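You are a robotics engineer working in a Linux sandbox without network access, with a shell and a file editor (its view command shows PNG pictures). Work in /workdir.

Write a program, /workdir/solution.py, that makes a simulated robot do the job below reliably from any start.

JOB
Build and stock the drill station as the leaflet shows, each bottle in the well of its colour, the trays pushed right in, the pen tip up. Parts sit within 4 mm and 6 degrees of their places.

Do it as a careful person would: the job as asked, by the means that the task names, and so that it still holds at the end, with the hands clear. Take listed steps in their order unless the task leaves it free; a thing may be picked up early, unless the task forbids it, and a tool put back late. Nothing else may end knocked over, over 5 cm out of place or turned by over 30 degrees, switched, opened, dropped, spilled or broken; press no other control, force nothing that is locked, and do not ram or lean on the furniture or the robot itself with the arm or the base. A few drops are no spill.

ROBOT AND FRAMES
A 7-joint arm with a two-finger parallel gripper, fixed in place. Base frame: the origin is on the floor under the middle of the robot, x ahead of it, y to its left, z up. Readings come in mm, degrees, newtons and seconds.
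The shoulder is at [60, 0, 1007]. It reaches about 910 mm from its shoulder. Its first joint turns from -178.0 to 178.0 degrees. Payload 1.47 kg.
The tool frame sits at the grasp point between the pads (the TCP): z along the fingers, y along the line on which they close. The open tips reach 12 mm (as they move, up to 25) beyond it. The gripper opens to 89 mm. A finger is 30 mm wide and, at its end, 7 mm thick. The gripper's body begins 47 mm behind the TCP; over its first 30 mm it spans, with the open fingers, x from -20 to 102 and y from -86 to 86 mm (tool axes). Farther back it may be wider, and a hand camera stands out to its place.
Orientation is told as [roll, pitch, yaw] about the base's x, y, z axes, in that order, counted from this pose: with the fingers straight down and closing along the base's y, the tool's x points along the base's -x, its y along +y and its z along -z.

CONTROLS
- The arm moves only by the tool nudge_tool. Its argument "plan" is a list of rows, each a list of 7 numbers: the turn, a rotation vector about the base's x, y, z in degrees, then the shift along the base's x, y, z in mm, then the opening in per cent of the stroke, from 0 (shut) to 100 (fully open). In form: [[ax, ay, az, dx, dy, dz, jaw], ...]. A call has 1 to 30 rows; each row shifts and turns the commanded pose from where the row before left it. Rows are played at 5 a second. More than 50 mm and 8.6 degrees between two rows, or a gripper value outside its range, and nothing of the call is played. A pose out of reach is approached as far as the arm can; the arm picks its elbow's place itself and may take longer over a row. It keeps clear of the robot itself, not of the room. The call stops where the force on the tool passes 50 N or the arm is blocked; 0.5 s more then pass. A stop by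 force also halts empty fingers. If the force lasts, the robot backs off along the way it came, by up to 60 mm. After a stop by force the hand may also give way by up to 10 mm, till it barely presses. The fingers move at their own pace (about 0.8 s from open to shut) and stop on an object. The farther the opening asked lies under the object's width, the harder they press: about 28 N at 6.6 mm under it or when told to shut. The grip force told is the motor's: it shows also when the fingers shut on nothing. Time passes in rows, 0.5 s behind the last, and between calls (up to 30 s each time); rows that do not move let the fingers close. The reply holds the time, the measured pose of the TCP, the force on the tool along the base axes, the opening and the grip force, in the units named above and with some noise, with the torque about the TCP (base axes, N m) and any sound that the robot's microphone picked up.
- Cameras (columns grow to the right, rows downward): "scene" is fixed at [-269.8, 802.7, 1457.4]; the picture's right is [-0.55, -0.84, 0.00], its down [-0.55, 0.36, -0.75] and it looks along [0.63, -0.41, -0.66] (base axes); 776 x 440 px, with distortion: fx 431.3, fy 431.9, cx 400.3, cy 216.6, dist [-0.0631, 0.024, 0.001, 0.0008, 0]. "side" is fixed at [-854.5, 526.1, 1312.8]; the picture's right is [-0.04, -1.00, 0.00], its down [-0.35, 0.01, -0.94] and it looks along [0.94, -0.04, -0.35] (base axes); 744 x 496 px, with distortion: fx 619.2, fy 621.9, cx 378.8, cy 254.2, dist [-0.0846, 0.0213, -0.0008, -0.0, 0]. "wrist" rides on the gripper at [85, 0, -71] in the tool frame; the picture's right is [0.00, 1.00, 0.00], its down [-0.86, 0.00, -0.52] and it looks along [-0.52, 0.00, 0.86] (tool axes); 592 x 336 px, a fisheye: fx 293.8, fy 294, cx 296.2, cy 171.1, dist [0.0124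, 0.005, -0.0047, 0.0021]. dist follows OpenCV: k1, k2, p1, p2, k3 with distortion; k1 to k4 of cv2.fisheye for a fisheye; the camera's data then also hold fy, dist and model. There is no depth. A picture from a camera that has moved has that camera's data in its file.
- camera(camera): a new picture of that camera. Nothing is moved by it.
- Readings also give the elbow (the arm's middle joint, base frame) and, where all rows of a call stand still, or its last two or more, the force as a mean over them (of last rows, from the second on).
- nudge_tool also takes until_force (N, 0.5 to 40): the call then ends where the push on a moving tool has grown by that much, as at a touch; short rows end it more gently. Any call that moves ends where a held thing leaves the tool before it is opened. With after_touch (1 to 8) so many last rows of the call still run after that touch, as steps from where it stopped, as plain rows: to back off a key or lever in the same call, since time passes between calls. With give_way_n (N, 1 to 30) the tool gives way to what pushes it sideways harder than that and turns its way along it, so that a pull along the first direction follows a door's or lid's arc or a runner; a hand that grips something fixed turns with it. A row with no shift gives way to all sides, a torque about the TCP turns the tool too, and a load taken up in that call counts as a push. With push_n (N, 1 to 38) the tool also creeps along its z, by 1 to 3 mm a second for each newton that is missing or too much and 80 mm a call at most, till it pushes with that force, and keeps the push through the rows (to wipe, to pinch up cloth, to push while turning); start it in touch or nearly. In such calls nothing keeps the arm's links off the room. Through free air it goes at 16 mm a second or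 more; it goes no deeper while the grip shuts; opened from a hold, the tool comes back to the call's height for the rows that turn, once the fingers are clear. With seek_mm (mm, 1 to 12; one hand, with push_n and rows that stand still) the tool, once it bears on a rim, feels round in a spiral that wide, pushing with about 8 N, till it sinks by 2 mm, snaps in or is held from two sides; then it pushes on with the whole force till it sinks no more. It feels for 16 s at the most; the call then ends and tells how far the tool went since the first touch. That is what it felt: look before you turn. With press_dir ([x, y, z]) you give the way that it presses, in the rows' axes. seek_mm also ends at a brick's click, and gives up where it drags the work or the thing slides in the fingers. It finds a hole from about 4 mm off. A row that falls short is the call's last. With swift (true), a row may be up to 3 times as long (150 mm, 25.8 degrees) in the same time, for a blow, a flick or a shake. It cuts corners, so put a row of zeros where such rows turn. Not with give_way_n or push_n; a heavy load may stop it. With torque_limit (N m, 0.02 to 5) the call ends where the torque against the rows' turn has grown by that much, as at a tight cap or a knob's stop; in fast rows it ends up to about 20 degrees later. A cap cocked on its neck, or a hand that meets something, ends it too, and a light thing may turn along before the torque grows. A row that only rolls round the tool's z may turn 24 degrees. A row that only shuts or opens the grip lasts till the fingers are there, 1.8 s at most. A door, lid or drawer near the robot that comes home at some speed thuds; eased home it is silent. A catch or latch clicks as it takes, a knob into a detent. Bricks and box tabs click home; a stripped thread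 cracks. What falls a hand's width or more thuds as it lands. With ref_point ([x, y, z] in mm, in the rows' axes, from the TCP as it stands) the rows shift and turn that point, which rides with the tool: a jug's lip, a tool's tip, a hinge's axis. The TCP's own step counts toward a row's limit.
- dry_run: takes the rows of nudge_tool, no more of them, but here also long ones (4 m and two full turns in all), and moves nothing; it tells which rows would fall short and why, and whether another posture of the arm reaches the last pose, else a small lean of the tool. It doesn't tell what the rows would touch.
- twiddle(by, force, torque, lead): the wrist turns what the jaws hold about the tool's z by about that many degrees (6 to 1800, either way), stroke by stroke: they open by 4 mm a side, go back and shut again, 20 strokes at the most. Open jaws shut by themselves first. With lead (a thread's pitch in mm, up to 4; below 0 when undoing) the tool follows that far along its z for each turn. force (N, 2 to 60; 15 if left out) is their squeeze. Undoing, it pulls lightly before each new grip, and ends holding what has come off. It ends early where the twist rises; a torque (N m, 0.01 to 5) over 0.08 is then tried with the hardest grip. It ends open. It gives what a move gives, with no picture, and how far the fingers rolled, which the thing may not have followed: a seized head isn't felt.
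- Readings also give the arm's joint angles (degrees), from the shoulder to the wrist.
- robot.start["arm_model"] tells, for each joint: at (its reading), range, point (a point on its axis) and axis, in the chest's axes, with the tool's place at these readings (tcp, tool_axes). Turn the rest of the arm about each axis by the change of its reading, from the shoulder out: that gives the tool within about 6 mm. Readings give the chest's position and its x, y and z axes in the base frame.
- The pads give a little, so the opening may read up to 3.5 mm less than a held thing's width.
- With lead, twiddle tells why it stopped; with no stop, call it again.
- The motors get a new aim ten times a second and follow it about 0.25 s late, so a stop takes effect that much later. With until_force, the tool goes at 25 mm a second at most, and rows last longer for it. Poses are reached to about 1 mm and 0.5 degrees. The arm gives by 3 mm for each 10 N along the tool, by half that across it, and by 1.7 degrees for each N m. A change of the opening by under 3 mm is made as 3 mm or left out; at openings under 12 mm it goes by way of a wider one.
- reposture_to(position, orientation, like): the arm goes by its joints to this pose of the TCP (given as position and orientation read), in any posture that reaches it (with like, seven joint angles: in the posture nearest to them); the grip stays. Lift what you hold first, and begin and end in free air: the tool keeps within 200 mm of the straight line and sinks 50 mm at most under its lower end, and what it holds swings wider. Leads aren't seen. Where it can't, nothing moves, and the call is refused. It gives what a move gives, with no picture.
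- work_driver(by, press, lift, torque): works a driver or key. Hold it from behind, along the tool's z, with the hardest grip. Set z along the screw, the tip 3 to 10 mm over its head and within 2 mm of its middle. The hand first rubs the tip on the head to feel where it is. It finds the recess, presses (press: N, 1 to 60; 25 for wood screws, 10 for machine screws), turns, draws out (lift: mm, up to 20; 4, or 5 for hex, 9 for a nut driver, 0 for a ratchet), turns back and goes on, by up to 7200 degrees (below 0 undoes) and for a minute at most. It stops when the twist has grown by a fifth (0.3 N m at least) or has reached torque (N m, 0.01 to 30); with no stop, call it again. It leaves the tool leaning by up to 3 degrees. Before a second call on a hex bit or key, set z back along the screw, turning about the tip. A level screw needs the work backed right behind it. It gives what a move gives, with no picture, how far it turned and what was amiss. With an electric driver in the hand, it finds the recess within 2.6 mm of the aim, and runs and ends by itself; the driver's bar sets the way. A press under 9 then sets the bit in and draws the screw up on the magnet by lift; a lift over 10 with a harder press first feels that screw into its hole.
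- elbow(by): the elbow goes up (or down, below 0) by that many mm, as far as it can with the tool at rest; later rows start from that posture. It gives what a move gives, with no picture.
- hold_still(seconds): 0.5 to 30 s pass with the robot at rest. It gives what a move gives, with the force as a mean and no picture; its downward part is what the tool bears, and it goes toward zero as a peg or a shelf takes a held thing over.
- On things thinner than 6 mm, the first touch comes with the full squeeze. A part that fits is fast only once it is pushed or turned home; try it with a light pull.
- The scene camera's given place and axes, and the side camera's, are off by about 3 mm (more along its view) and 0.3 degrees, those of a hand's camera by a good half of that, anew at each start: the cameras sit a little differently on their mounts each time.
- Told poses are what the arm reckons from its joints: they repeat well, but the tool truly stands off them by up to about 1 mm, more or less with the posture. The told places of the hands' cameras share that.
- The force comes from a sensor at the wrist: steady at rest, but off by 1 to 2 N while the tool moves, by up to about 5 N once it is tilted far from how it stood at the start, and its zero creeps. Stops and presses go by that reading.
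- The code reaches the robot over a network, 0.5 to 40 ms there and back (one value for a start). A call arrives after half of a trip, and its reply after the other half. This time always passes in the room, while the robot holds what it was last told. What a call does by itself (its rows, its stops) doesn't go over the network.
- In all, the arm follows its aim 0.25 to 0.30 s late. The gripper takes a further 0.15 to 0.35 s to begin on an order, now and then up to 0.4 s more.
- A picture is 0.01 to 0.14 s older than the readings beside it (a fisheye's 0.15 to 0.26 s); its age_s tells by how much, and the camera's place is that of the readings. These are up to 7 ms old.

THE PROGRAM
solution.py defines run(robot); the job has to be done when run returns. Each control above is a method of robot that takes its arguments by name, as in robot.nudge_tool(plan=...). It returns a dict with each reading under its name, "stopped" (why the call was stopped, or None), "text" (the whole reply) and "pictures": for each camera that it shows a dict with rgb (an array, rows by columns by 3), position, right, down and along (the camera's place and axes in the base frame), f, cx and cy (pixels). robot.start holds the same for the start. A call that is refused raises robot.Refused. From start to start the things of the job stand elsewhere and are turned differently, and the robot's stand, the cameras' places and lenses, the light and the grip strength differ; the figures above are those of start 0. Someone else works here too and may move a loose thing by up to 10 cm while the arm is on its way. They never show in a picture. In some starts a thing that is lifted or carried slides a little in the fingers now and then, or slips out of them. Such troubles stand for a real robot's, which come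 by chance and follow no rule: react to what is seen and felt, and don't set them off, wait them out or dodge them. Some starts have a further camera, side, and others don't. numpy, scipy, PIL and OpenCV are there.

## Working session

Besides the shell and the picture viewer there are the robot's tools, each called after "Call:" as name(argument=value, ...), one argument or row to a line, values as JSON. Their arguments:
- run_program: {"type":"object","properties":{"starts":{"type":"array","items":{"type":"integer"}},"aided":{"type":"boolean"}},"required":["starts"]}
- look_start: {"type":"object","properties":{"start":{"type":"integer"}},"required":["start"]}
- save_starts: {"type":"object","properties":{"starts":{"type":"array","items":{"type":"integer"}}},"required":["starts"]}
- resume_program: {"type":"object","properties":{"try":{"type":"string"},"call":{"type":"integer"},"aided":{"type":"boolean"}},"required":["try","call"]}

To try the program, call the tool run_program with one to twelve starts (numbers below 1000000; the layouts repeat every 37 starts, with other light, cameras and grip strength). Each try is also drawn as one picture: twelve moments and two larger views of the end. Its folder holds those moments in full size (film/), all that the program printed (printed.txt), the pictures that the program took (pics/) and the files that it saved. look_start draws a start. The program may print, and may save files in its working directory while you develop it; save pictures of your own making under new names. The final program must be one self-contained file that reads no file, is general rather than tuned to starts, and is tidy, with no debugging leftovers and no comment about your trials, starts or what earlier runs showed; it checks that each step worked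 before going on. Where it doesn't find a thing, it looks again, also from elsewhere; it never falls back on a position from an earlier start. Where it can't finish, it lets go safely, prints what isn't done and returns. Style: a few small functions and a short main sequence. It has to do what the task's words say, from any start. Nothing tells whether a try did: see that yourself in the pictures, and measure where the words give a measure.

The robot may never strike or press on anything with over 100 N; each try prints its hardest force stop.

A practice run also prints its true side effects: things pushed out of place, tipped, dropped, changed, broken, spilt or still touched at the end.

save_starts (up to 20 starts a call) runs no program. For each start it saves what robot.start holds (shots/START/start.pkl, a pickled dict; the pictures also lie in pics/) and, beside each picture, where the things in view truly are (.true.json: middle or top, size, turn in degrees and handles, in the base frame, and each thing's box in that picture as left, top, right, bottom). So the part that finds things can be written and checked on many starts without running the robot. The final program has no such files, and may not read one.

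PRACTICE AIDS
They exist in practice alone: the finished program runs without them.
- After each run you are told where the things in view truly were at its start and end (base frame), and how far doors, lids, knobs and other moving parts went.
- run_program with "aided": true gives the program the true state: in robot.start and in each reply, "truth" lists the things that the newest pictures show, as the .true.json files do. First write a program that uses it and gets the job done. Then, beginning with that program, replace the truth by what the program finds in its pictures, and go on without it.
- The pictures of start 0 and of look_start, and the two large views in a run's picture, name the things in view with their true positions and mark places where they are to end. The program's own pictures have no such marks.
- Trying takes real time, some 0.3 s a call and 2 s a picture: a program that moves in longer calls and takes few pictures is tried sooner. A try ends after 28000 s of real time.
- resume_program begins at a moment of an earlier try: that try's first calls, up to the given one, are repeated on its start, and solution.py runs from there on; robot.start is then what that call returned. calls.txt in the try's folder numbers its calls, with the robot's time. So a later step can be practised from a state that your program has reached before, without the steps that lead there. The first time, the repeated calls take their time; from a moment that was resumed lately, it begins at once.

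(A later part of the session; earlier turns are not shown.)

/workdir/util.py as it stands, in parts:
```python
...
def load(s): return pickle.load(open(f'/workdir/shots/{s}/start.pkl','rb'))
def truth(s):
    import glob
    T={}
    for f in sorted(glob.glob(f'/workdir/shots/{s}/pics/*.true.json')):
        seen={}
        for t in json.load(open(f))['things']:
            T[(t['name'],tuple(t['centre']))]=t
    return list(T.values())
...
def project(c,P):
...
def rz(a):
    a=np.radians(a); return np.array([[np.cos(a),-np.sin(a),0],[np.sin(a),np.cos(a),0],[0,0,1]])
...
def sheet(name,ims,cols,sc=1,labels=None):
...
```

View /workdir/v/s6_1.png

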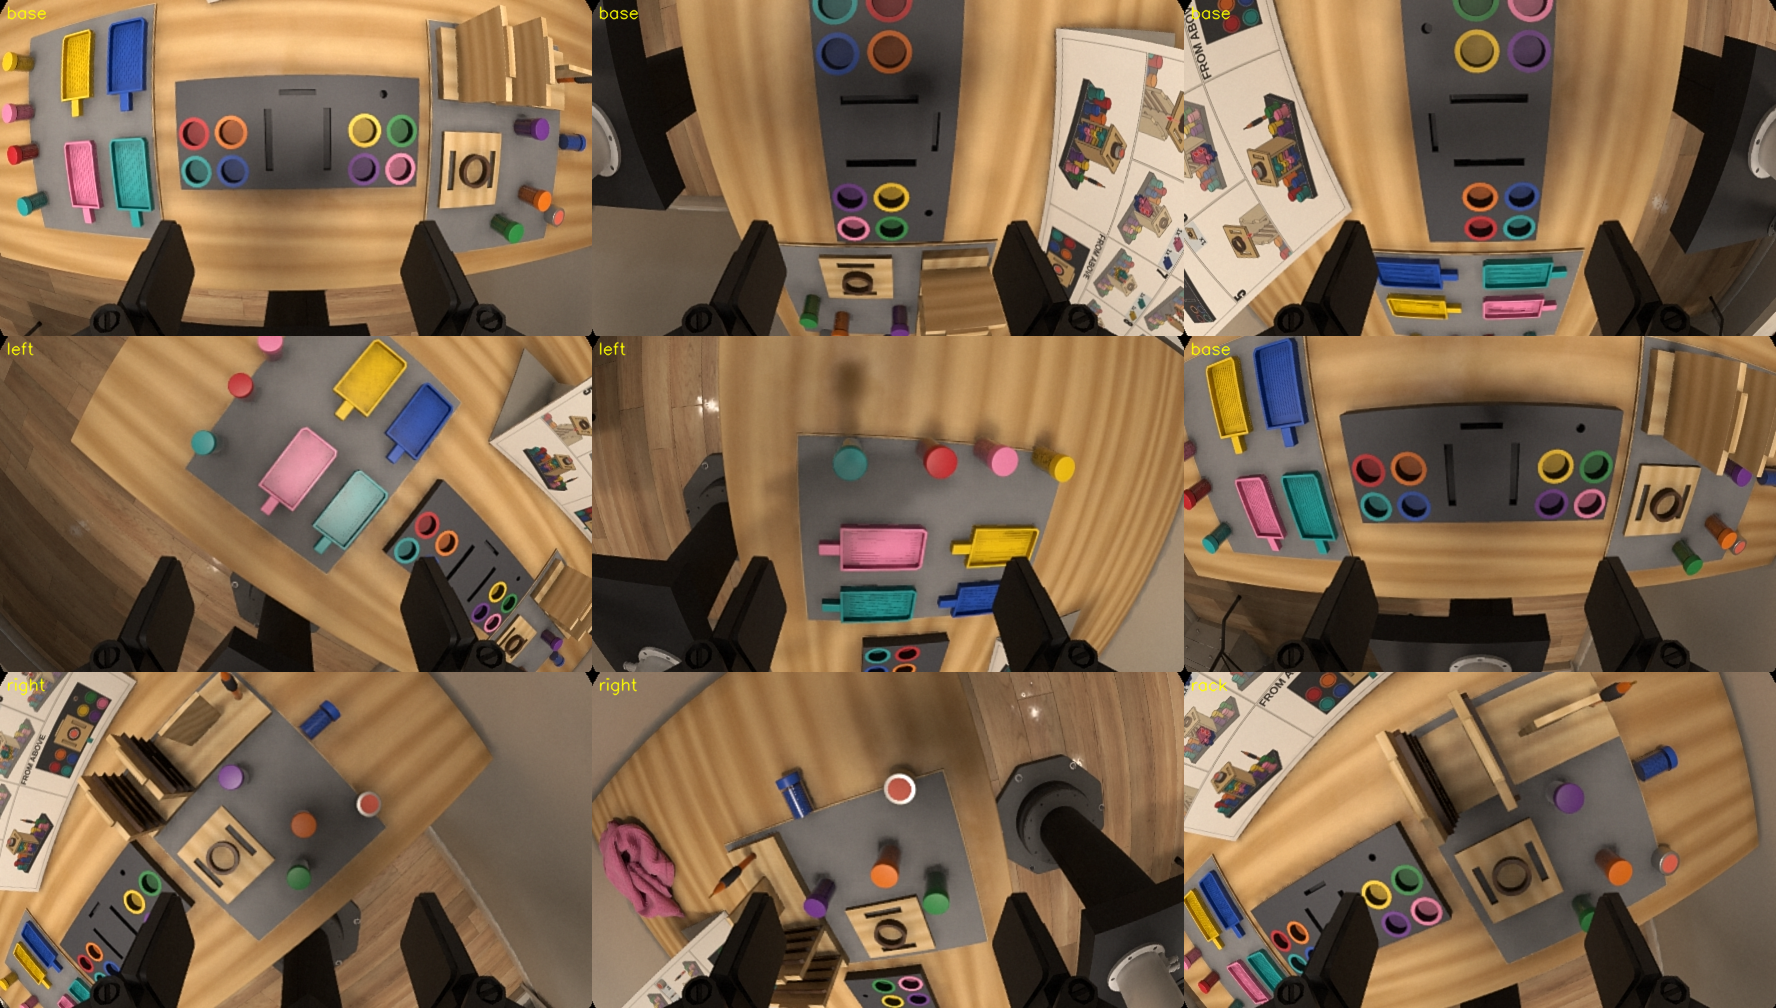

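View /workdir/v/s6_12.png

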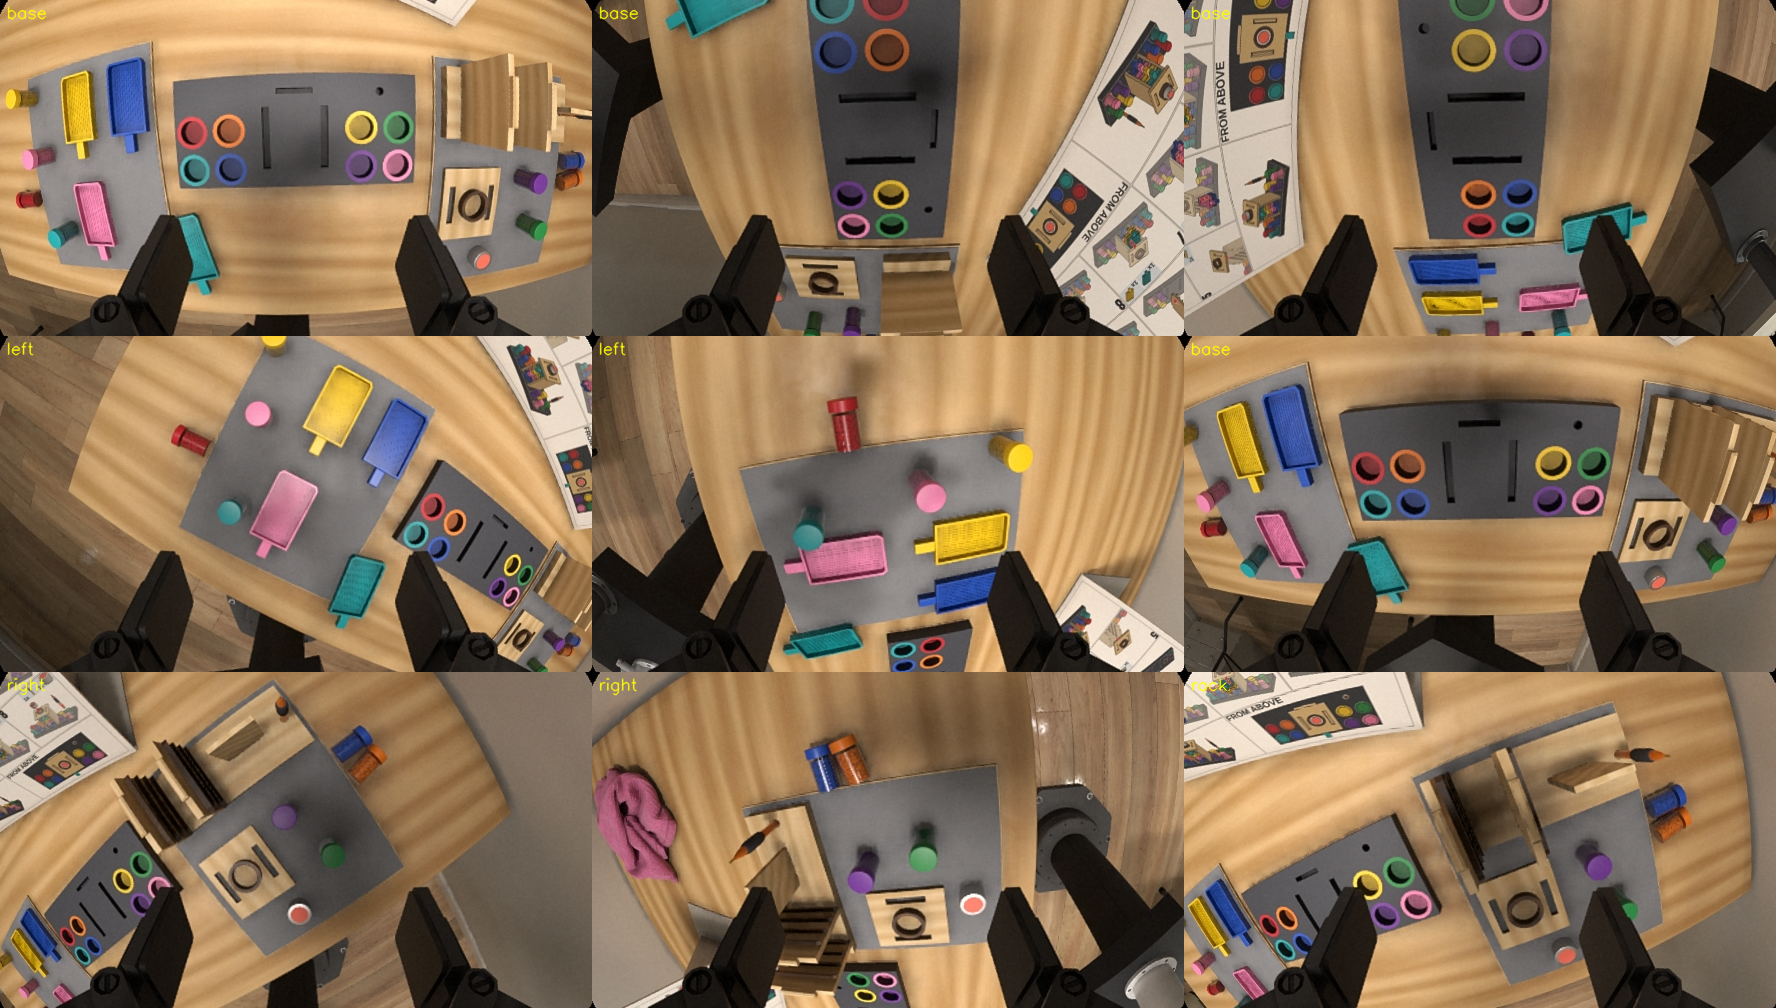

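```bash
mkdir -p /workdir/src && cd /workdir
cat > col1.py <<'E'
from util import *
import colorsys
W={'red':(-121,2),'orange':(-76,2),'teal':(-121,-43),'blue':(-76,-43),'yellow':(76,2),'green':(121,2),'purple':(76,-43),'pink':(121,-43)}
def samp(c,P):
    uv=project(c,P); ok=(uv[:,0]>2)&(uv[:,0]<589)&(uv[:,1]>2)&(uv[:,1]<215)
    if ok.mean()<.9: return None
    uv=uv[ok].round().astype(int); return np.median(c['rgb'][uv[:,1],uv[:,0]],0)
a=np.arange(24)*np.pi/12; C=np.c_[np.cos(a),np.sin(a),0*a]
def hsv(v): 
    h,s,x=colorsys.rgb_to_hsv(*v); return '%3d %.2f %3d'%(h*360,s,x)
from collections import defaultdict
D=defaultdict(list)
for s in (1,2,3,4,12,16,24,28):
    S=pickle.load(open(f'runs/006_start{s}/shots.pkl','rb')); T=truth(s)
    b=[t for t in T if t['name']=='station base'][0]; B=rz(b['yaw']); O=np.array(b['centre'][:2]+[762])
    g=[samp(S[i][1],O+(C*20+[0,-10,0])@B.T) for i in (0,1,2,5)]
    print(s,[x.tolist() for x in g if x is not None])
    wb=g[0].mean()/g[0]
    for k,w in W.items():
        v=samp(S[0][1],O+(C*16.7+[*w,0])@B.T); D['ring '+k].append(v*wb)
    for n,c,_ in S:
        for t in T:
            if 'bottle' in t['name'] and t['centre'][2]>765:
                v=samp(c,np.array(t['centre'])+[0,0,25.5]+C*7)
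                if v is not None and np.linalg.norm(c['position']-t['centre'])<380: D['cap '+t['name'].split()[0]].append(v*wb)
            if 'tray' in t['name']:
                v=samp(c,np.array(t['centre'])+C*15)
                if v is not None and np.linalg.norm(c['position']-t['centre'])<420: D['tray '+t['name'].split()[0]].append(v*wb)
    D['wood'].append(samp(S[0][1],O+(C*20+[0,110,-22])@B.T)*wb)
for k in sorted(D,key=lambda k:k.split()[-1]):
    H=np.array([colorsys.rgb_to_hsv(*v) for v in D[k]]); h=(H[:,0]*360+60)%360-60
    print('%-12s n%3d'%(k,len(H)),'hue',np.percentile(h,[0,10,50,90,100]).round(),'sat',np.percentile(H[:,1],[0,10,50,100]).round(2),'val',np.percentile(H[:,2],[0,50,100]).round())
E
python col1.py
```

```text
1 [[90.5, 85.0, 82.5], [63.5, 60.0, 57.0], [60.0, 55.5, 53.0], [57.5, 53.0, 50.5]]
2 [[84.5, 80.5, 75.5], [73.0, 69.5, 65.5], [75.0, 71.5, 66.0], [73.0, 70.0, 65.0]]
3 [[75.0, 75.0, 77.0], [68.5, 69.0, 70.5], [69.0, 71.0, 70.0], [72.0, 73.0, 73.5]]
4 [[65.0, 62.0, 63.0], [53.0, 50.5, 51.0], [60.5, 57.0, 56.5], [60.0, 57.0, 57.0]]
12 [[83.0, 80.5, 81.5], [62.0, 60.0, 61.0], [59.0, 57.0, 56.0], [69.5, 67.0, 67.0]]
16 [[103.0, 74.0, 63.5], [70.0, 48.0, 41.0], [78.0, 54.5, 45.0], [91.0, 64.5, 55.5]]
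24 [[83.5, 80.0, 75.5], [65.0, 60.5, 58.0], [75.0, 70.0, 66.0], [71.0, 67.0, 63.0]]
28 [[82.0, 78.0, 74.0], [69.0, 64.5, 62.5], [85.0, 79.0, 75.0], [75.0, 69.5, 66.0]]
ring blue    n  8 hue [225. 225. 226. 228. 228.] sat [0.44 0.46 0.49 0.53] val [112. 144. 169.]
tray blue    n 24 hue [223. 224. 225. 226. 227.] sat [0.37 0.5  0.63 0.72] val [144. 176. 205.]
cap blue     n 15 hue [223. 223. 224. 226. 226.] sat [0.54 0.56 0.65 0.75] val [108. 148. 183.]
ring green   n  8 hue [122. 128. 131. 133. 135.] sat [0.33 0.34 0.42 0.45] val [118. 137. 166.]
cap green    n 11 hue [125. 127. 129. 130. 130.] sat [0.39 0.4  0.41 0.53] val [ 80. 108. 162.]
ring orange  n  8 hue [22. 23. 24. 26. 29.] sat [0.57 0.57 0.58 0.62] val [167. 212. 234.]
cap orange   n  9 hue [21. 21. 24. 26. 27.] sat [0.6  0.65 0.73 0.87] val [124. 197. 220.]
ring pink    n  8 hue [-40. -30. -24. -20. -20.] sat [0.27 0.3  0.33 0.38] val [165. 194. 239.]
tray pink    n  9 hue [-23. -23. -20. -18. -18.] sat [0.28 0.29 0.38 0.42] val [171. 212. 243.]
ring purple  n  8 hue [271. 273. 275. 276. 276.] sat [0.31 0.35 0.38 0.43] val [102. 126. 149.]
cap purple   n 18 hue [274. 276. 276. 278. 279.] sat [0.31 0.32 0.39 0.59] val [ 78. 119. 162.]
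ring red     n  8 hue [-2. -2. -1. -0.  1.] sat [0.49 0.49 0.54 0.55] val [146. 194. 216.]
cap red      n  6 hue [-1. -1.  1.  1.  1.] sat [0.49 0.49 0.51 0.65] val [164. 185. 215.]
ring teal    n  8 hue [177. 177. 179. 182. 182.] sat [0.44 0.45 0.47 0.51] val [130. 163. 183.]
tray teal    n  3 hue [175. 176. 180. 180. 180.] sat [0.22 0.29 0.61 0.75] val [134. 170. 176.]
cap teal     n 11 hue [176. 177. 178. 179. 181.] sat [0.45 0.49 0.51 0.6 ] val [ 94. 137. 180.]
wood         n  8 hue [35. 35. 35. 39. 46.] sat [0.35 0.4  0.44 0.45] val [178. 206. 231.]
ring yellow  n  8 hue [45. 46. 48. 60. 69.] sat [0.53 0.55 0.58 0.64] val [184. 213. 242.]
tray yellow  n 13 hue [46. 47. 49. 54. 56.] sat [0.52 0.6  0.8  0.9 ] val [184. 242. 250.]
cap yellow   n  9 hue [49. 50. 52. 59. 62.] sat [0.54 0.64 0.74 0.9 ] val [201. 242. 257.]
```

```bash
cd /workdir && cat > src/a_geo.py <<'E'
"""Builds and stocks the drill station.

Lengths are in mm, angles in degrees, forces in newtons; a pose is a 4x4 matrix.
Every part is a handful of convex solids. The same model serves to find the part
in the pictures, to measure how it sits in the fingers and to keep the hand clear of it.
"""
import time
from dataclasses import dataclass, field
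from functools import lru_cache
from itertools import product

import cv2
import numpy as np
from numpy.linalg import inv, norm
from scipy.spatial import ConvexHull
from scipy.spatial.transform import Rotation


class Setback(Exception):
    """A step did not work out."""


# ---------------------------------------------------------------- geometry

def shift(x=0.0, y=0.0, z=0.0):
    pose = np.eye(4)
    pose[:3, 3] = x, y, z
    return pose


def turn(x=0.0, y=0.0, z=0.0):
    """The pose for a rotation vector."""
    pose = np.eye(4)
    pose[:3, :3] = cv2.Rodrigues(np.radians([x, y, z], dtype=float))[0]
    return pose


def twist(step):
    return shift(*step[:3]) @ turn(*step[3:])


def carry(pose, points):
    return points @ pose[:3, :3].T + pose[:3, 3]


def unit(vectors):
    return vectors / (norm(vectors, axis=-1, keepdims=True) + 1e-12)


def difference(start, end):
    """The shift and the rotation vector that lead from one pose to another."""
    rotation = Rotation.from_matrix(end[:3, :3] @ start[:3, :3].T)
    return end[:3, 3] - start[:3, 3], rotation.as_rotvec(degrees=True)


def angle(a, b):
    return np.degrees(np.arccos(np.clip(unit(a) @ unit(b), -1, 1)))


class Solid:
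    """A convex piece of a thing, with points strung along its edges."""

    def __init__(self, corners, colour=None):
        corners = np.array(corners, float)
        hull = ConvexHull(corners)
        self.colour, self.corners = colour, corners
        self.centre = (corners.min(0) + corners.max(0)) / 2
        self.radius = norm(corners - self.centre, axis=1).max()
        self.planes = np.unique(hull.equations.round(5), axis=0)
        rows = []
        for face, corner in np.ndindex(hull.neighbors.shape):
            other = hull.neighbors[face, corner]
            planes = hull.equations[[face, other]]
            a, b = corners[np.delete(hull.simplices[face], corner)]
            if other > face and planes[0, :3] @ planes[1, :3] < 0.9999 and norm(b - a) > 0.5:
                count = int(np.clip(norm(b - a) / 3, 1, 40))
                for share in (np.arange(count) + 0.5) / count:
                    rows.append(np.r_[a + share * (b - a), unit(b - a), planes.ravel()])
        self.points, self.tangents, *self.faces = np.split(np.array(rows), [3, 6, 10], axis=1)

    def silhouette(self, eye):
        """Which edge points lie on the outline as seen from the eye."""
        one, other = (face @ np.r_[eye, 1] > 0 for face in self.faces)
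        return one != other

    def gap(self, points):
        """How near the nearest of the points comes; below zero inside."""
        return (points @ self.planes[:, :3].T + self.planes[:, 3]).max(1).min()

    def crossing(self, eye, points):
        """Where the rays enter the solid (1 is at the point); inf where they miss."""
        rate = (points - eye) @ self.planes[:, :3].T + 1e-9
        at = -(self.planes @ np.r_[eye, 1] + 0.3) / rate
        enter = np.where(rate < 0, at, 0).max(1)
        return np.where(enter < np.where(rate > 0, at, np.inf).min(1), enter, np.inf)


def prism(outline, zs, colour=None):
    return Solid([(x, y, z) for x, y in outline for z in zs], colour)


def box(xs, ys, zs, colour=None):
    return prism(product(xs, ys), zs, colour)


def circle(radius, x=0.0, y=0.0):
    count = 24 if radius > 8 else 12
    turns = np.arange(count) * 2 * np.pi / count
    return np.c_[x + radius * np.cos(turns), y + radius * np.sin(turns)]


def span(width, middle=0.0):
    return middle - width / 2, middle + width / 2


def film(z):
    """The heights of a marking that lies on a face at z."""
    return z - 0.01, z


def clearance(these, those):
    """The least gap between two lists of (solid, pose), 30 at the most."""
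    if not these or not those:
        return 30.0
    centres = [np.array([carry(pose, solid.centre) for solid, pose in group]) for group in (these, those)]
    radii = [np.array([solid.radius for solid, _ in group]) for group in (these, those)]
    apart = norm(centres[0][:, None] - centres[1], axis=2) - radii[0][:, None] - radii[1]
    least = 30.0
    for i, j in zip(*np.unravel_index(np.argsort(apart, axis=None), apart.shape)):
        if apart[i, j] >= least or least < 0:
            break
        (a, pose_a), (b, pose_b) = these[i], those[j]
        a_in_b = inv(pose_b) @ pose_a
        if b.gap(carry(a_in_b, a.corners.mean(0))[None]) - a.radius < least:
            least = min(least, b.gap(carry(a_in_b, np.vstack([a.points, a.corners]))),
                        a.gap(carry(inv(a_in_b), np.vstack([b.points, b.corners]))))
    return least


E
cat > src/b_parts.py <<'E'
# ---------------------------------------------------------------- the kit
# The station's frame lies in the middle of the base's top face: x runs along
# the base, y from the open front of the tower to its back.

BASE_HEIGHT = 22.0
WELLS = {"red": (-121, 2), "orange": (-76, 2), "yellow": (76, 2), "green": (121, 2),
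         "teal": (-121, -43), "blue": (-76, -43), "purple": (76, -43), "pink": (121, -43)}
WELL_DEPTH = 16.0
TOWER_Y, SIDE_X, BACK_Y, TOWER_HEIGHT = -8.0, 33.0, 45.0, 93.5
RAIL_TOPS = {"blue": 10.5, "pink": 31.5, "yellow": 52.5, "teal": 73.5}
PEN_HOLE = (98, 44)


@dataclass(eq=False)
class Part:
    name: str
    solids: list
    marks: list = field(default_factory=list)     # holes and prints: seen, but no obstacle
    rests: list = field(default_factory=list)     # the ways it can stand or lie on level ground
    period: int = 360                             # it looks the same after this turn about its z
    pose: np.ndarray = None

    @property
    def middle(self):
        corners = np.vstack([solid.corners for solid in self.solids])
        return (corners.min(0) + corners.max(0)) / 2

    def placed(self, pose=None):
        return [(solid, self.pose if pose is None else pose) for solid in self.solids]


def base_part():
    marks = [prism(circle(19.1, *at), film(0), colour) for colour, at in WELLS.items()]
    marks += [prism(circle(14.3, *at), film(0)) for at in WELLS.values()]
    marks += [box(span(8.3, x), span(70.5, TOWER_Y), film(0)) for x in (-SIDE_X, SIDE_X)]
    marks += [box(span(40.5), span(6.35, BACK_Y), film(0)), prism(circle(4.6, *PEN_HOLE), film(0))]
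    return Part("base", [box(span(286), span(130), (-BASE_HEIGHT, 0))], marks, [shift(z=BASE_HEIGHT)])


def bottle_part(colour):
    solids = [prism(circle(13), (0, 38.5), colour), prism(circle(14.3), (38.5, 51), colour)]
    return Part(colour + " bottle", solids, [], [shift(z=3), shift(z=14) @ turn(y=90)], 0)


def side_part(name):
    solids = [box(span(8), span(96), (0, TOWER_HEIGHT), "wood"),
              box(span(8), span(50), (TOWER_HEIGHT, TOWER_HEIGHT + 8), "wood"),
              box(span(8), span(70), (-13, 0), "wood")]
    solids += [box((4, 10), span(96), (top - 2.5, top), "dark") for top in RAIL_TOPS.values()]
    return Part(name, solids, [], [shift(z=BASE_HEIGHT)])


def back_part():
    solids = [box(span(56), span(6), (0, 92), "wood"), box(span(40), span(6), (-13, 0), "wood")]
    return Part("back", solids, [], [shift(z=BASE_HEIGHT)], 180)


def roof_part():
    solids = [box(span(94), span(100), (0, 8), "wood"), prism(circle(22), (8, 20))]
    marks = [box(span(9.4, x), span(51.6), film(8)) for x in (-SIDE_X, SIDE_X)]
    return Part("roof", solids, marks + [prism(circle(17.4), film(20))], [shift(z=6)], 180)


def tray_part(colour):
    half = [(28, -35), (28, 55.5), (23.5, 60)]
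    solids = [prism(half + [(-x, y) for x, y in half], (0, 11.5), colour),
              box(span(14), (-59, -35), (0, 11), colour)]
    return Part(colour + " tray", solids, [], [shift(z=5)])


def pen_part():
    cone = [(x, y, z) for radius, z in ((4.5, 72), (2, 90)) for x, y in circle(radius)]
    solids = [prism(circle(4.3), (-13, 35), "orange"), prism(circle(6.25), (35, 72), "dark"),
              Solid(cone, "orange"), prism(circle(1.5), (90, 100))]
    return Part("pen", solids, [], [shift(z=BASE_HEIGHT)], 0)


def pot_part():
    return Part("wax pot", [prism(circle(15.8), (0, 22.5))], [prism(circle(11.5), film(22.5), "wax")],
                [shift(z=5)], 0)


E
cat > src/c_see.py <<'E'
# ---------------------------------------------------------------- seeing

# hue, how far it may stray, least saturation
COLOURS = {"red": (0, 9, 0.3), "orange": (22, 7, 0.5), "yellow": (54, 13, 0.45), "green": (130, 20, 0.2),
           "teal": (178, 16, 0.15), "blue": (225, 16, 0.25), "purple": (276, 18, 0.2),
           "pink": (337, 12, 0.17), "wood": (36, 12, 0.2), "wax": (6, 11, 0.3)}


class View:
    """One picture with its camera."""

    def __init__(self, picture, hand=()):
        self.lens, self.hand = picture, list(hand)
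        self.rgb = cv2.GaussianBlur(picture["rgb"].astype(np.float32), (0, 0), 0.7)
        self.told = shift(*picture["position"])
        self.told[:3, :3] = np.transpose([picture[axis] for axis in ("right", "down", "along")])
        self.correct(np.eye(4), np.ones(3))

    def correct(self, mount, balance):
        """Takes in how the camera truly sits on its mount, and its colour cast."""
        self.pose, self.balance, self.likeness = self.told @ mount, balance, {}

    def project(self, points, pose=None):
        x, y, z = np.moveaxis(carry(inv(self.pose if pose is None else pose), points), -1, 0)
        k, radius = self.lens["dist"], np.hypot(x, y) + 1e-9
        if self.lens["model"] == "fisheye":
            off = np.arctan2(radius, z)
            scale = off * np.polyval([*k[::-1], 1], off ** 2) / radius
        else:
            z = np.maximum(z, radius / 2)
            scale = np.polyval([k[4], k[1], k[0], 1], (radius / z) ** 2) / z
        return np.stack([self.lens["f"] * x * scale + self.lens["cx"],
                         self.lens["fy"] * y * scale + self.lens["cy"]], -1)

    def contains(self, pixels):
        margin = np.minimum(pixels, np.array(self.rgb.shape[1::-1]) - 1 - pixels)
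        return (margin.min(-1) > 3) & (margin.sum(-1) > 30)

    def colour(self, name):
        """How well each pixel has the colour, from 0 to 1."""
        if name not in self.likeness:
            hue, saturation, value = cv2.split(cv2.cvtColor(self.rgb * np.float32(self.balance), cv2.COLOR_RGB2HSV))
            if name == "dark":
                match = np.clip((95 - value) / 30, 0, 1)
            else:
                middle, stray, least = COLOURS[name]
                match = (np.clip(2.5 - 2 * abs((hue - middle + 180) % 360 - 180) / stray, 0, 1)
                         * np.clip((saturation - least) / 0.1 + 0.5, 0, 1))
            self.likeness[name] = match
        return self.likeness[name]


def sample(image, pixels):
    pixels = np.float32(pixels)
    return cv2.remap(image, pixels[..., 0], pixels[..., 1], cv2.INTER_LINEAR, borderMode=cv2.BORDER_REPLICATE)


def hidden(eye, points, solids):
    """Which points have one of the (solid, pose) between them and the eye."""
    rays, found = unit(points - eye), np.zeros(len(points), bool)
    for solid, pose in solids:
        near = norm(np.cross(rays, carry(pose, solid.centre) - eye), axis=1) < solid.radius
        if near.any():
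            into = inv(pose)
            found[near] |= solid.crossing(carry(into, eye), carry(into, points[near])) < 1
    return found


def outline(part, pose, eye):
    """Points on the outlines that the part shows to the eye: place, tangent and which piece."""
    eye, pieces = carry(inv(pose), eye), part.solids + part.marks
    rows = []
    for index, piece in enumerate(pieces):
        chosen = piece.silhouette(eye)
        points, tangents = piece.points[chosen], piece.tangents[chosen]
        shown = np.ones(len(points), bool)
        for solid in part.solids:
            merges = solid.colour and solid.colour == piece.colour
            shown &= solid.crossing(eye, points) >= (np.inf if merges else 1)
        rows.append(np.c_[points, tangents, np.full(len(points), index)][shown])
    rows = np.vstack(rows)
    return rows[:, :3], rows[:, 3:6], rows[:, 6].astype(int)


class Trace:
    """A part's outline in one view, matched to the edges found within reach (pixels) of it."""

    def __init__(self, view, part, pose, scene, reach):
        eye, self.view, self.pieces = view.pose[:3, 3], view, part.solids + part.marks
        points, tangents, index = outline(part, pose, eye)
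        pixels = view.project(carry(pose, points))
        keep = view.contains(pixels)
        keep[keep] = ~hidden(eye, carry(pose, points[keep]), view.hand + scene)
        self.points, self.index, self.pixels = points[keep], index[keep], pixels[keep]
        along = unit(view.project(carry(pose, self.points + 0.1 * tangents[keep])) - self.pixels)
        centres = view.project(carry(pose, np.array([piece.centre for piece in self.pieces])))
        across = along[:, ::-1] * [-1, 1]
        self.outward = across * np.sign(((self.pixels - centres[self.index]) * across).sum(1, keepdims=True))
        self.offset, self.weight = self.search(along, reach) if keep.any() else (np.zeros(0),) * 2

    def search(self, along, reach):
        steps = np.arange(-reach - 1, reach + 1.1, 0.5)
        line = self.pixels[:, None] + steps[:, None] * self.outward[:, None]
        left, right = (sample(self.view.rgb, line + side * along[:, None]) for side in (-0.7, 0.7))
        across = norm((left + right)[:, 2:] - (left + right)[:, :-2], axis=2) / 2
        askew = norm(left - right, axis=2)[:, 1:-1] / 1.4
        before, middle, after = across[:, :-2], across[:, 1:-1], across[:, 2:]
        peak = (middle >= before) & (middle > after) & (middle > 3) & (askew[:, 1:-1] < 0.6 * middle)
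        merit = peak * np.sqrt(middle) * np.exp(-0.5 * (steps[2:-2] / reach) ** 2)
        best = np.arange(len(merit)), merit.argmax(1)
        bend = np.minimum(before[best] - 2 * middle[best] + after[best], -1e-6)
        fine = np.clip((before[best] - after[best]) / bend / 4, -0.25, 0.25)
        return steps[2:-2][best[1]] + fine, peak[best] * np.minimum(middle[best] / 10, 1)

    def errors(self, pose, camera=None):
        moved = self.view.project(carry(pose, self.points), camera) - self.pixels
        return (moved * self.outward).sum(1) - self.offset

    def support(self):
        """For each point, from 0 to 1: an edge lies right there, with the right colour inside."""
        support = np.sqrt(self.weight) * np.clip(2 - abs(self.offset) / 0.7, 0, 1)
        inside = (self.pixels - 1.8 * self.outward)[None]
        for index in set(self.index):
            if self.pieces[index].colour:
                match = sample(self.view.colour(self.pieces[index].colour), inside)[0]
                support = np.where(self.index == index, support * (0.2 + 0.8 * match), support)
        return support


def robust_step(errors, weight, values, spread, scale):
    """One robust least-squares step on values that are expected within spread of zero."""
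    now = errors(values)
    slopes = np.transpose([(errors(values + 0.01 * step) - now) / 0.01 for step in np.eye(len(values))])
    prior, change = (0.5 / np.array(spread)) ** 2, np.zeros(len(values))
    for _ in range(6):
        trust = weight / (1 + ((now + slopes @ change) / scale) ** 2)
        change = -np.linalg.solve(slopes.T @ (trust[:, None] * slopes) + np.diag(prior),
                                  slopes.T @ (trust * now) + prior * values)
    return values + change


def fit(part, guess, views, scene, spread, pivot=None, reaches=(5, 3, 2, 1.5)):
    """Draws the part's outline onto the pictures' edges; returns the pose and how well it agrees.

    spread tells how far it may shift along and turn about the pivot's axes.
    """
    pivot = shift(*carry(guess, part.middle)) if pivot is None else pivot
    relative, values = inv(pivot) @ guess, np.zeros(6)

    def errors(step):
        pose = pivot @ twist(step) @ relative
        return np.concatenate([trace.errors(pose) for trace in traces])

    for reach in reaches:
        traces = [Trace(view, part, pivot @ twist(values) @ relative, scene, reach) for view in views]
        weight = np.concatenate([trace.weight for trace in traces])
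        values = robust_step(errors, weight, values, spread, reach / 4)
    pose = pivot @ twist(values) @ relative
    return pose, agreement(part, pose, views, scene)


def agreement(part, pose, views, scene):
    support = np.concatenate([Trace(view, part, pose, scene, 1.5).support() for view in views])
    return support.sum() / max(len(support), 25)


def evidence(views, points, colours):
    """Edge directions (as doubled angles) and colours that the views show on a level grid."""
    edges, seen = np.zeros(points.shape[:2], np.complex64), np.zeros(points.shape[:2], np.float32)
    tints = {colour: np.zeros_like(seen) for colour in colours}
    for view in views:
        pixels, eye = view.project(points), view.pose[:3, 3]
        coarse = points[::4, ::4]
        covered = hidden(eye, coarse.reshape(-1, 3), view.hand).reshape(coarse.shape[:2])
        covered = cv2.resize(np.float32(covered), seen.shape[::-1]) > 0
        weight = np.float32((view.contains(pixels) & ~covered) * unit(eye - points)[..., 2].clip(0) ** 2)
        image = cv2.GaussianBlur(sample(view.rgb, pixels), (0, 0), 0.6)
        slope = (cv2.Sobel(image, -1, 1, 0) + 1j * cv2.Sobel(image, -1, 0, 1)) / 8
        edges += weight * (slope ** 2).sum(2) / ((abs(slope) ** 2).sum(2) + 60)
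        for colour in colours:
            tints[colour] += weight * sample(view.colour(colour), pixels)
        seen += weight
    return edges / (seen + 0.3), {colour: tint / (seen + 0.3) for colour, tint in tints.items()}


def candidates(part, rest, views, area, size, count, cell=2.0):
    """The likeliest poses of a resting part within a level area (its frame and half sizes)."""
    pieces, rest = part.solids + part.marks, shift(*-carry(rest, part.middle)[:2]) @ rest
    points, tangents, index = outline(part, rest, np.array([0, 0, 1e5]))
    every = slice(None, None, 1 + len(points) // 120)
    points, tangents, index = carry(rest, points[every]), tangents[every] @ rest[:3, :3].T, index[every]
    places, normals = points[:, :2] @ [1, 1j], tangents[:, :2] @ [1j, -1]
    inward = carry(rest, np.array([pieces[i].centre for i in index]))[:, :2] @ [1, 1j] - places
    normals = -normals * np.sign((normals * inward.conj()).real)
    rim = int(abs(places).max() / cell) + 4
    xs, ys = (cell * np.arange(-int(half / cell) - rim, int(half / cell) + rim + 1) for half in size)
    levels = points[:, 2].max() - 8 * np.round((points[:, 2].max() - points[:, 2]) / 8)
    colours = {piece.colour for piece in pieces} - {None, "wood", "dark"}
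    maps = {z: evidence(views, carry(area, np.dstack(np.broadcast_arrays(xs, ys[:, None], z))), colours)
            for z in set(levels)}

    def window(image, at):
        column, row = rim + round(at.real / cell), rim + round(at.imag / cell)
        return image[row:row + len(ys) - 2 * rim, column:column + len(xs) - 2 * rim]

    period = part.period if rest[2, 2] > 0.9 else 360
    best = heading = np.zeros((len(ys) - 2 * rim, len(xs) - 2 * rim), np.float32)
    for yaw in np.arange(0, max(period, 1), np.degrees(1.6 / rim)):
        spin, score = np.exp(1j * np.radians(yaw)), np.zeros_like(best)
        for at, normal, z, i in zip(places * spin, normals * spin, levels, index):
            edges, tints = maps[z]
            score += (window(edges, at) * np.complex64(normal.conj() ** 2)).real
            if pieces[i].colour in tints:
                tint = tints[pieces[i].colour]
                score += window(tint, at - 3 * normal) - 0.7 * window(tint, at + 5 * normal)
        heading, best = np.where(score > best, yaw, heading), np.maximum(score, best)
    rows, columns = np.nonzero((best == cv2.dilate(best, np.ones((5, 5)))) & (best > 0))
    order = np.argsort(-best[rows, columns])[:count]
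    return [area @ shift(xs[rim + c], ys[rim + r]) @ turn(z=heading[r, c]) @ rest
            for r, c in zip(rows[order], columns[order])]


def calibrate(base, views):
    """Measures the hand camera's seat and colour cast, and the base's pose, from views of the base."""
    start, values = base.pose, np.zeros(12)

    def errors(step):
        pose, mount = start @ twist(step[:6]), twist(step[6:])
        return np.concatenate([trace.errors(pose, trace.view.told @ mount) for trace in traces])

    for reach in (6, 4, 3, 2, 2, 1.5):
        traces = [Trace(view, base, base.pose, [], reach) for view in views]
        weight = np.concatenate([trace.weight for trace in traces])
        values = robust_step(errors, weight, values, [9, 9, 9, 0.005, 0.005, 9] + [1] * 3 + [0.05] * 3, reach / 4)
        base.pose = start @ twist(values[:6])
        for view in views:
            view.correct(twist(values[6:]), np.ones(3))
    grey = carry(base.pose, np.c_[circle(18, 0, TOWER_Y), np.zeros(24)])
    grey = np.mean([sample(view.rgb, view.project(grey)[None])[0] for view in views], (0, 1))
    return twist(values[6:]), grey.mean() / grey


E
cat > dev.py <<'E'
import glob,pickle,json,sys
src=''.join(open(f).read() for f in sorted(glob.glob('/workdir/src/[a-y]_*.py')))
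exec(compile(src,'core','exec'),globals())
from util import save,sheet,truth,load
def overlay(view,items,sc=2,scene=(),crop=None):
    im=cv2.resize(view.lens['rgb'],None,fx=sc,fy=sc,interpolation=cv2.INTER_CUBIC); U=[]
    for part,pose in items:
        t=Trace(view,part,pose,[s for s in scene if s[0] not in part.solids],1.5)
        if len(t.pixels)==0: continue
        for (u,v),s in zip((t.pixels+.5)*sc-.5,t.support()):
            cv2.circle(im,(int(round(u)),int(round(v))),1,(0,255,255) if s>.5 else (255,0,255),-1); U.append((u,v))
    if crop and U:
        U=np.array(U); a=np.maximum(U.min(0)-crop,0).astype(int); b=(U.max(0)+crop).astype(int); im=im[a[1]:b[1],a[0]:b[0]]
    return im
def yaw(P): return np.degrees(np.arctan2(P[1,0],P[0,0]))
E
cat > t1.py <<'E'
from dev import *
base=base_part()
for s in range(37):
    st=load(s); t0=time.time()
    b=[t for t in truth(s) if t['name']=='station base'][0]
    views=[View(p) for p in st['pictures'].values()]
    C=candidates(base,base.rests[0],views,shift(450,0,740),(450,800),6,cell=4.)
    F=[fit(base,c,views,[],[20,20,10,.01,.01,10]) for c in C]
    k=int(np.argmax([f[1] for f in F])); P=F[k][0]
    print(s,len(views),k,np.round([f[1] for f in F],2),(P[:3,3]-b['centre']-[0,0,11]).round(),round(yaw(P)-b['yaw']),round(time.time()-t0,1))
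E
python t1.py
```

```text
0 3 0 [0.76 0.45 0.24 0.3  0.33 0.21] [ 2.  0. -2.] 1 2.1
1 3 0 [0.78 0.47 0.35 0.23 0.28 0.3 ] [-1. -1.  1.] 0 2.0
2 3 0 [0.79 0.44 0.29 0.33 0.28 0.36] [-3.  1.  3.] 0 2.1
3 3 0 [0.76 0.43 0.38 0.26 0.3  0.24] [-0.  0. -1.] 0 2.1
4 3 0 [0.61 0.33 0.25 0.28 0.24 0.24] [-2. -0. -1.] 0 2.1
5 3 0 [0.81 0.48 0.34 0.33 0.31 0.3 ] [ 0. -1. -2.] 0 2.0
6 3 0 [0.6  0.39 0.32 0.25 0.27 0.25] [ 7.  5. -8.] 0 2.0
7 3 0 [0.63 0.38 0.35 0.36 0.31 0.2 ] [-6. -3.  2.] 0 2.0
8 3 0 [0.75 0.44 0.3  0.22 0.27 0.22] [-1. -2.  0.] 0 2.0
9 3 0 [0.71 0.41 0.3  0.32 0.29 0.24] [ 2.  1. -0.] 0 2.1
10 3 0 [0.61 0.39 0.34 0.3  0.27 0.27] [ 2. -1.  2.] 0 2.1
11 3 0 [0.68 0.42 0.36 0.25 0.25 0.24] [ 9. -4. -1.] 0 2.2
12 3 0 [0.64 0.37 0.27 0.23 0.28 0.26] [ 1.  1. -4.] 0 2.1
13 3 0 [0.74 0.44 0.36 0.31 0.33 0.28] [ 1. -2.  4.] 0 2.1
14 3 0 [0.7  0.43 0.28 0.25 0.33 0.23] [-0.  0. -4.] 0 2.1
15 3 0 [0.62 0.41 0.33 0.3  0.31 0.25] [ 1. -2. -2.] 0 2.1
16 3 0 [0.69 0.44 0.22 0.29 0.23 0.25] [ 1. -1.  0.] 0 2.1
17 3 0 [0.76 0.44 0.35 0.25 0.22 0.26] [-3.  3.  4.] 1 2.2
18 3 0 [0.68 0.41 0.32 0.19 0.24 0.22] [-4.  4.  1.] 0 2.2
19 3 0 [0.69 0.4  0.31 0.22 0.25 0.27] [1. 1. 1.] 0 2.1
20 3 0 [0.55 0.33 0.17 0.2  0.18 0.22] [-2. -2.  1.] 0 2.1
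21 3 0 [0.56 0.34 0.21 0.18 0.2  0.2 ] [-13.  -1.   5.] 0 2.1
22 3 0 [0.67 0.39 0.33 0.27 0.19 0.3 ] [-0. -2.  1.] 0 2.1
23 3 0 [0.52 0.31 0.27 0.25 0.22 0.2 ] [-0. -1. -1.] 0 2.1
24 3 0 [0.77 0.43 0.31 0.33 0.29 0.28] [ 1. -2. -2.] 0 2.1
25 3 0 [0.76 0.44 0.39 0.27 0.26 0.23] [1. 0. 2.] -1 2.0
26 3 0 [0.59 0.4  0.33 0.28 0.26 0.23] [-7. -5.  3.] 1 2.0
27 3 0 [0.66 0.4  0.23 0.26 0.23 0.22] [-2. -0. -0.] 0 2.1
28 3 0 [0.69 0.43 0.33 0.29 0.22 0.25] [ 3.  1. -3.] 0 2.2
29 3 0 [0.69 0.4  0.34 0.34 0.27 0.3 ] [ 1.  1. -1.] 0 2.1
30 3 0 [0.82 0.51 0.38 0.35 0.26 0.27] [-1. -0. -3.] 0 2.0
31 3 0 [0.82 0.49 0.28 0.3  0.34 0.26] [-3. -3.  3.] 0 2.0
32 3 0 [0.6  0.39 0.27 0.24 0.25 0.24] [-4. -8. -0.] 0 2.0
33 3 0 [0.57 0.38 0.22 0.23 0.2  0.25] [-2.  1.  0.] -1 2.2
34 3 0 [0.64 0.38 0.32 0.28 0.22 0.22] [-2.  1.  1.] 0 2.1
35 3 0 [0.51 0.3  0.24 0.23 0.18 0.23] [ 0.  1. -1.] 1 2.0
36 3 0 [0.82 0.48 0.35 0.34 0.25 0.26] [-4.  1.  2.] 0 1.9
```

```bash
cd /workdir && cat >> src/c_see.py <<'E'
E
cat > src/d_arm.py <<'E'
# ---------------------------------------------------------------- the arm

DOWN = np.diag([-1.0, 1.0, -1.0, 1.0])      # the tool's pose at zero orientation
STROKE = 89.0


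def tip_reach(opening):
    """How far the finger tips stand beyond the TCP."""
    return np.sqrt(55 ** 2 - (opening / 2 - 9.035) ** 2) - 30.04


@lru_cache(maxsize=None)
def hand_solids(opening):
    """The gripper and its camera in the tool frame; the first two are the finger tips."""
    pad, tip = opening / 2, tip_reach(opening)
    profiles = [[(0, 0), (7, 0), (7, -10), (0, -10)], [(0, -10), (7, -10), (13, -16), (13, -36), (0, -36)],
                [(0, -36), (14, -36), (48, -62), (48, -76), (0, -76)]]
    fingers = [Solid([(x, side * (pad + y), tip + z) for y, z in profile for x in (-15, 15)])
               for profile in profiles for side in (-1, 1)]
    body = Solid([(x * half, y, z) for half, z in ((24, -45), (38, -100), (40, -190))
                  for x, y in product((-1, 1), (-50, 50))])
    camera = Solid(carry(shift(96, 0, -82) @ turn(y=-31), box(span(38), span(40), span(38)).corners))
    return fingers + [body, box((-57, -30), span(36), (-122, -76)), box((24, 90), span(30), (-105, -66)), camera]


def hand_at(tool, opening):
    return [(solid, tool) for solid in hand_solids(round(opening))]


def blinkers(tool, opening):
    """The pieces of the hand that can hide something from its camera."""
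    return hand_at(tool, opening)[:6]


E
cat >> dev.py <<'E'
def wview(c,w=89):
    told=shift(*c['position']); told[:3,:3]=np.transpose([c[a] for a in ('right','down','along')])
    M=shift(85,0,-71); M[:3,:3]=np.transpose([[0,1,0],[-.856,0,-.517],[-.517,0,.856]])
    return View(c,blinkers(told@inv(M),w))
def dataset(s):
    S=pickle.load(open(f'/workdir/runs/006_start{s}/shots.pkl','rb')); V=[wview(c) for _,c,_ in S]
    b=[t for t in truth(s) if t['name']=='station base'][0]
    base=base_part(); base.pose=shift(*b['centre'][:2],762)@turn(z=b['yaw'])
    m,bal=calibrate(base,[V[i] for i in (0,1,2,5)])
    for v in V: v.correct(m,bal)
    return base,V
E
cat > t2.py <<'E'
from dev import *
def kit():
    return [side_part('side'),back_part(),pen_part(),roof_part(),pot_part()]+[tray_part(c) for c in RAIL_TOPS]+[bottle_part(c) for c in WELLS]
for s in map(int,sys.argv[1:]):
    base,V=dataset(s); T=truth(s); print(s,base.pose[:3,3].round(1),round(agreement(base,base.pose,V[:3],[]),2))
    area=base.pose@shift(0,-40,-22); scene=base.placed(); found=[(base,base.pose)]
    for p in kit():
        t0=time.time()
        C=[c for r in p.rests for c in candidates(p,r,V,area,(600,220),3)]; t1=time.time()
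        F=sorted([fit(p,c,V,scene,[8,8,4,3,3,8]) for c in C],key=lambda f:-f[1])
        for k in range(2 if p.name=='side' else 1):
            P=F[k][0]; found.append((p,P)); scene=scene+p.placed(P)
            c=carry(P,p.middle); e=min((t['centre']-c for t in T),key=norm)
            print(' %-14s'%p.name,np.round([f[1] for f in F],2),(inv(base.pose)@P)[:3,3].round(1),'yaw %.0f tilt %.1f'%(yaw(inv(base.pose)@P),angle(P[:3,2],np.array([0,0,1]))),e.round() if norm(e)<20 else '??','%.1f %.1f'%(t1-t0,time.time()-t1))
    sheet(f't2_{s}',[overlay(V[i],found,2,scene) for i in (3,6,7,8)],2,.8)
E
python t2.py 1
```

```text
1 [504.8 -13.  761.7] 0.99
 side           [0.61 0.57 0.28] [261.3  88.4   1. ] yaw 1 tilt 0.3 [-0.  0. -1.] 4.1 0.4
 side           [0.61 0.57 0.28] [200.6  87.5   0.4] yaw 1 tilt 0.2 [-0. -0. -0.] 4.1 0.4
 back           [0.82 0.54 0.1 ] [ 3.312e+02  8.840e+01 -3.000e-01] yaw -179 tilt 0.3 [ 0. -0.  0.] 0.9 0.2
 pen            [0.64 0.06 0.05] [391.1  89.5   2.3] yaw -3 tilt 0.7 ?? 0.6 0.2
 roof           [0.92 0.3  0.28] [230.2 -47.4 -16. ] yaw 1 tilt 0.0 [-0. -0.  0.] 1.4 0.3
 wax pot        [0.8  0.59 0.3 ] [ 415.7 -123.7  -14.2] yaw 1 tilt 0.5 ?? 0.4 0.2
 blue tray      [0.84 0.68 0.17] [-218.4   94.6  -16.9] yaw -0 tilt 3.0 [-0. -1.  1.] 2.4 0.2
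 pink tray      [0.86 0.62 0.15] [-307.1  -59.3  -16.4] yaw -1 tilt 3.9 [-0. -0.  1.] 2.5 0.2
 yellow tray    [0.83 0.66 0.17] [-305.7   96.2  -16.9] yaw -1 tilt 3.4 [-1. -0.  1.] 2.5 0.3
 teal tray      [0.77 0.57 0.17] [-220.3  -60.5  -17.5] yaw 0 tilt 4.0 [-0. -1.  2.] 2.3 0.2
 red bottle     [0.58 0.33 0.21 0.17 0.16 0.15] [-421.1   -7.1  -16.7] yaw 9 tilt 1.0 [-1. -0.  1.] 3.3 0.5
 orange bottle  [0.64 0.45 0.22 0.18 0.16 0.07] [341.6 -85.1 -15.6] yaw -4 tilt 2.7 [ 0.  1. -1.] 3.3 0.5
 yellow bottle  [0.59 0.59 0.58 0.33 0.17 0.16] [-331.6   77.2  -19.3] yaw -2 tilt 72.2 ?? 2.9 0.5
 green bottle   [0.51 0.33 0.17 0.16 0.13 0.09] [ 294.1 -128.3  -15.7] yaw -1 tilt 3.2 [ 1.  1. -0.] 3.0 0.5
 teal bottle    [0.56 0.48 0.38 0.33 0.26 0.17] [-416.7  -86.8  -16.6] yaw 1 tilt 0.6 [-0. -1.  0.] 3.1 0.5
 blue bottle    [0.5  0.41 0.39 0.17 0.16 0.16] [-195.2  140.7   -6.9] yaw 106 tilt 89.8 ?? 2.8 0.5
 purple bottle  [0.53 0.26 0.17 0.16 0.16 0.15] [317.   13.9 -15.8] yaw 5 tilt 0.7 [-0.  0. -0.] 3.1 0.5
 pink bottle    [0.68 0.62 0.35 0.21 0.17 0.16] [-283.3   -9.7   -4.8] yaw 7 tilt 107.6 ?? 2.9 0.5
```

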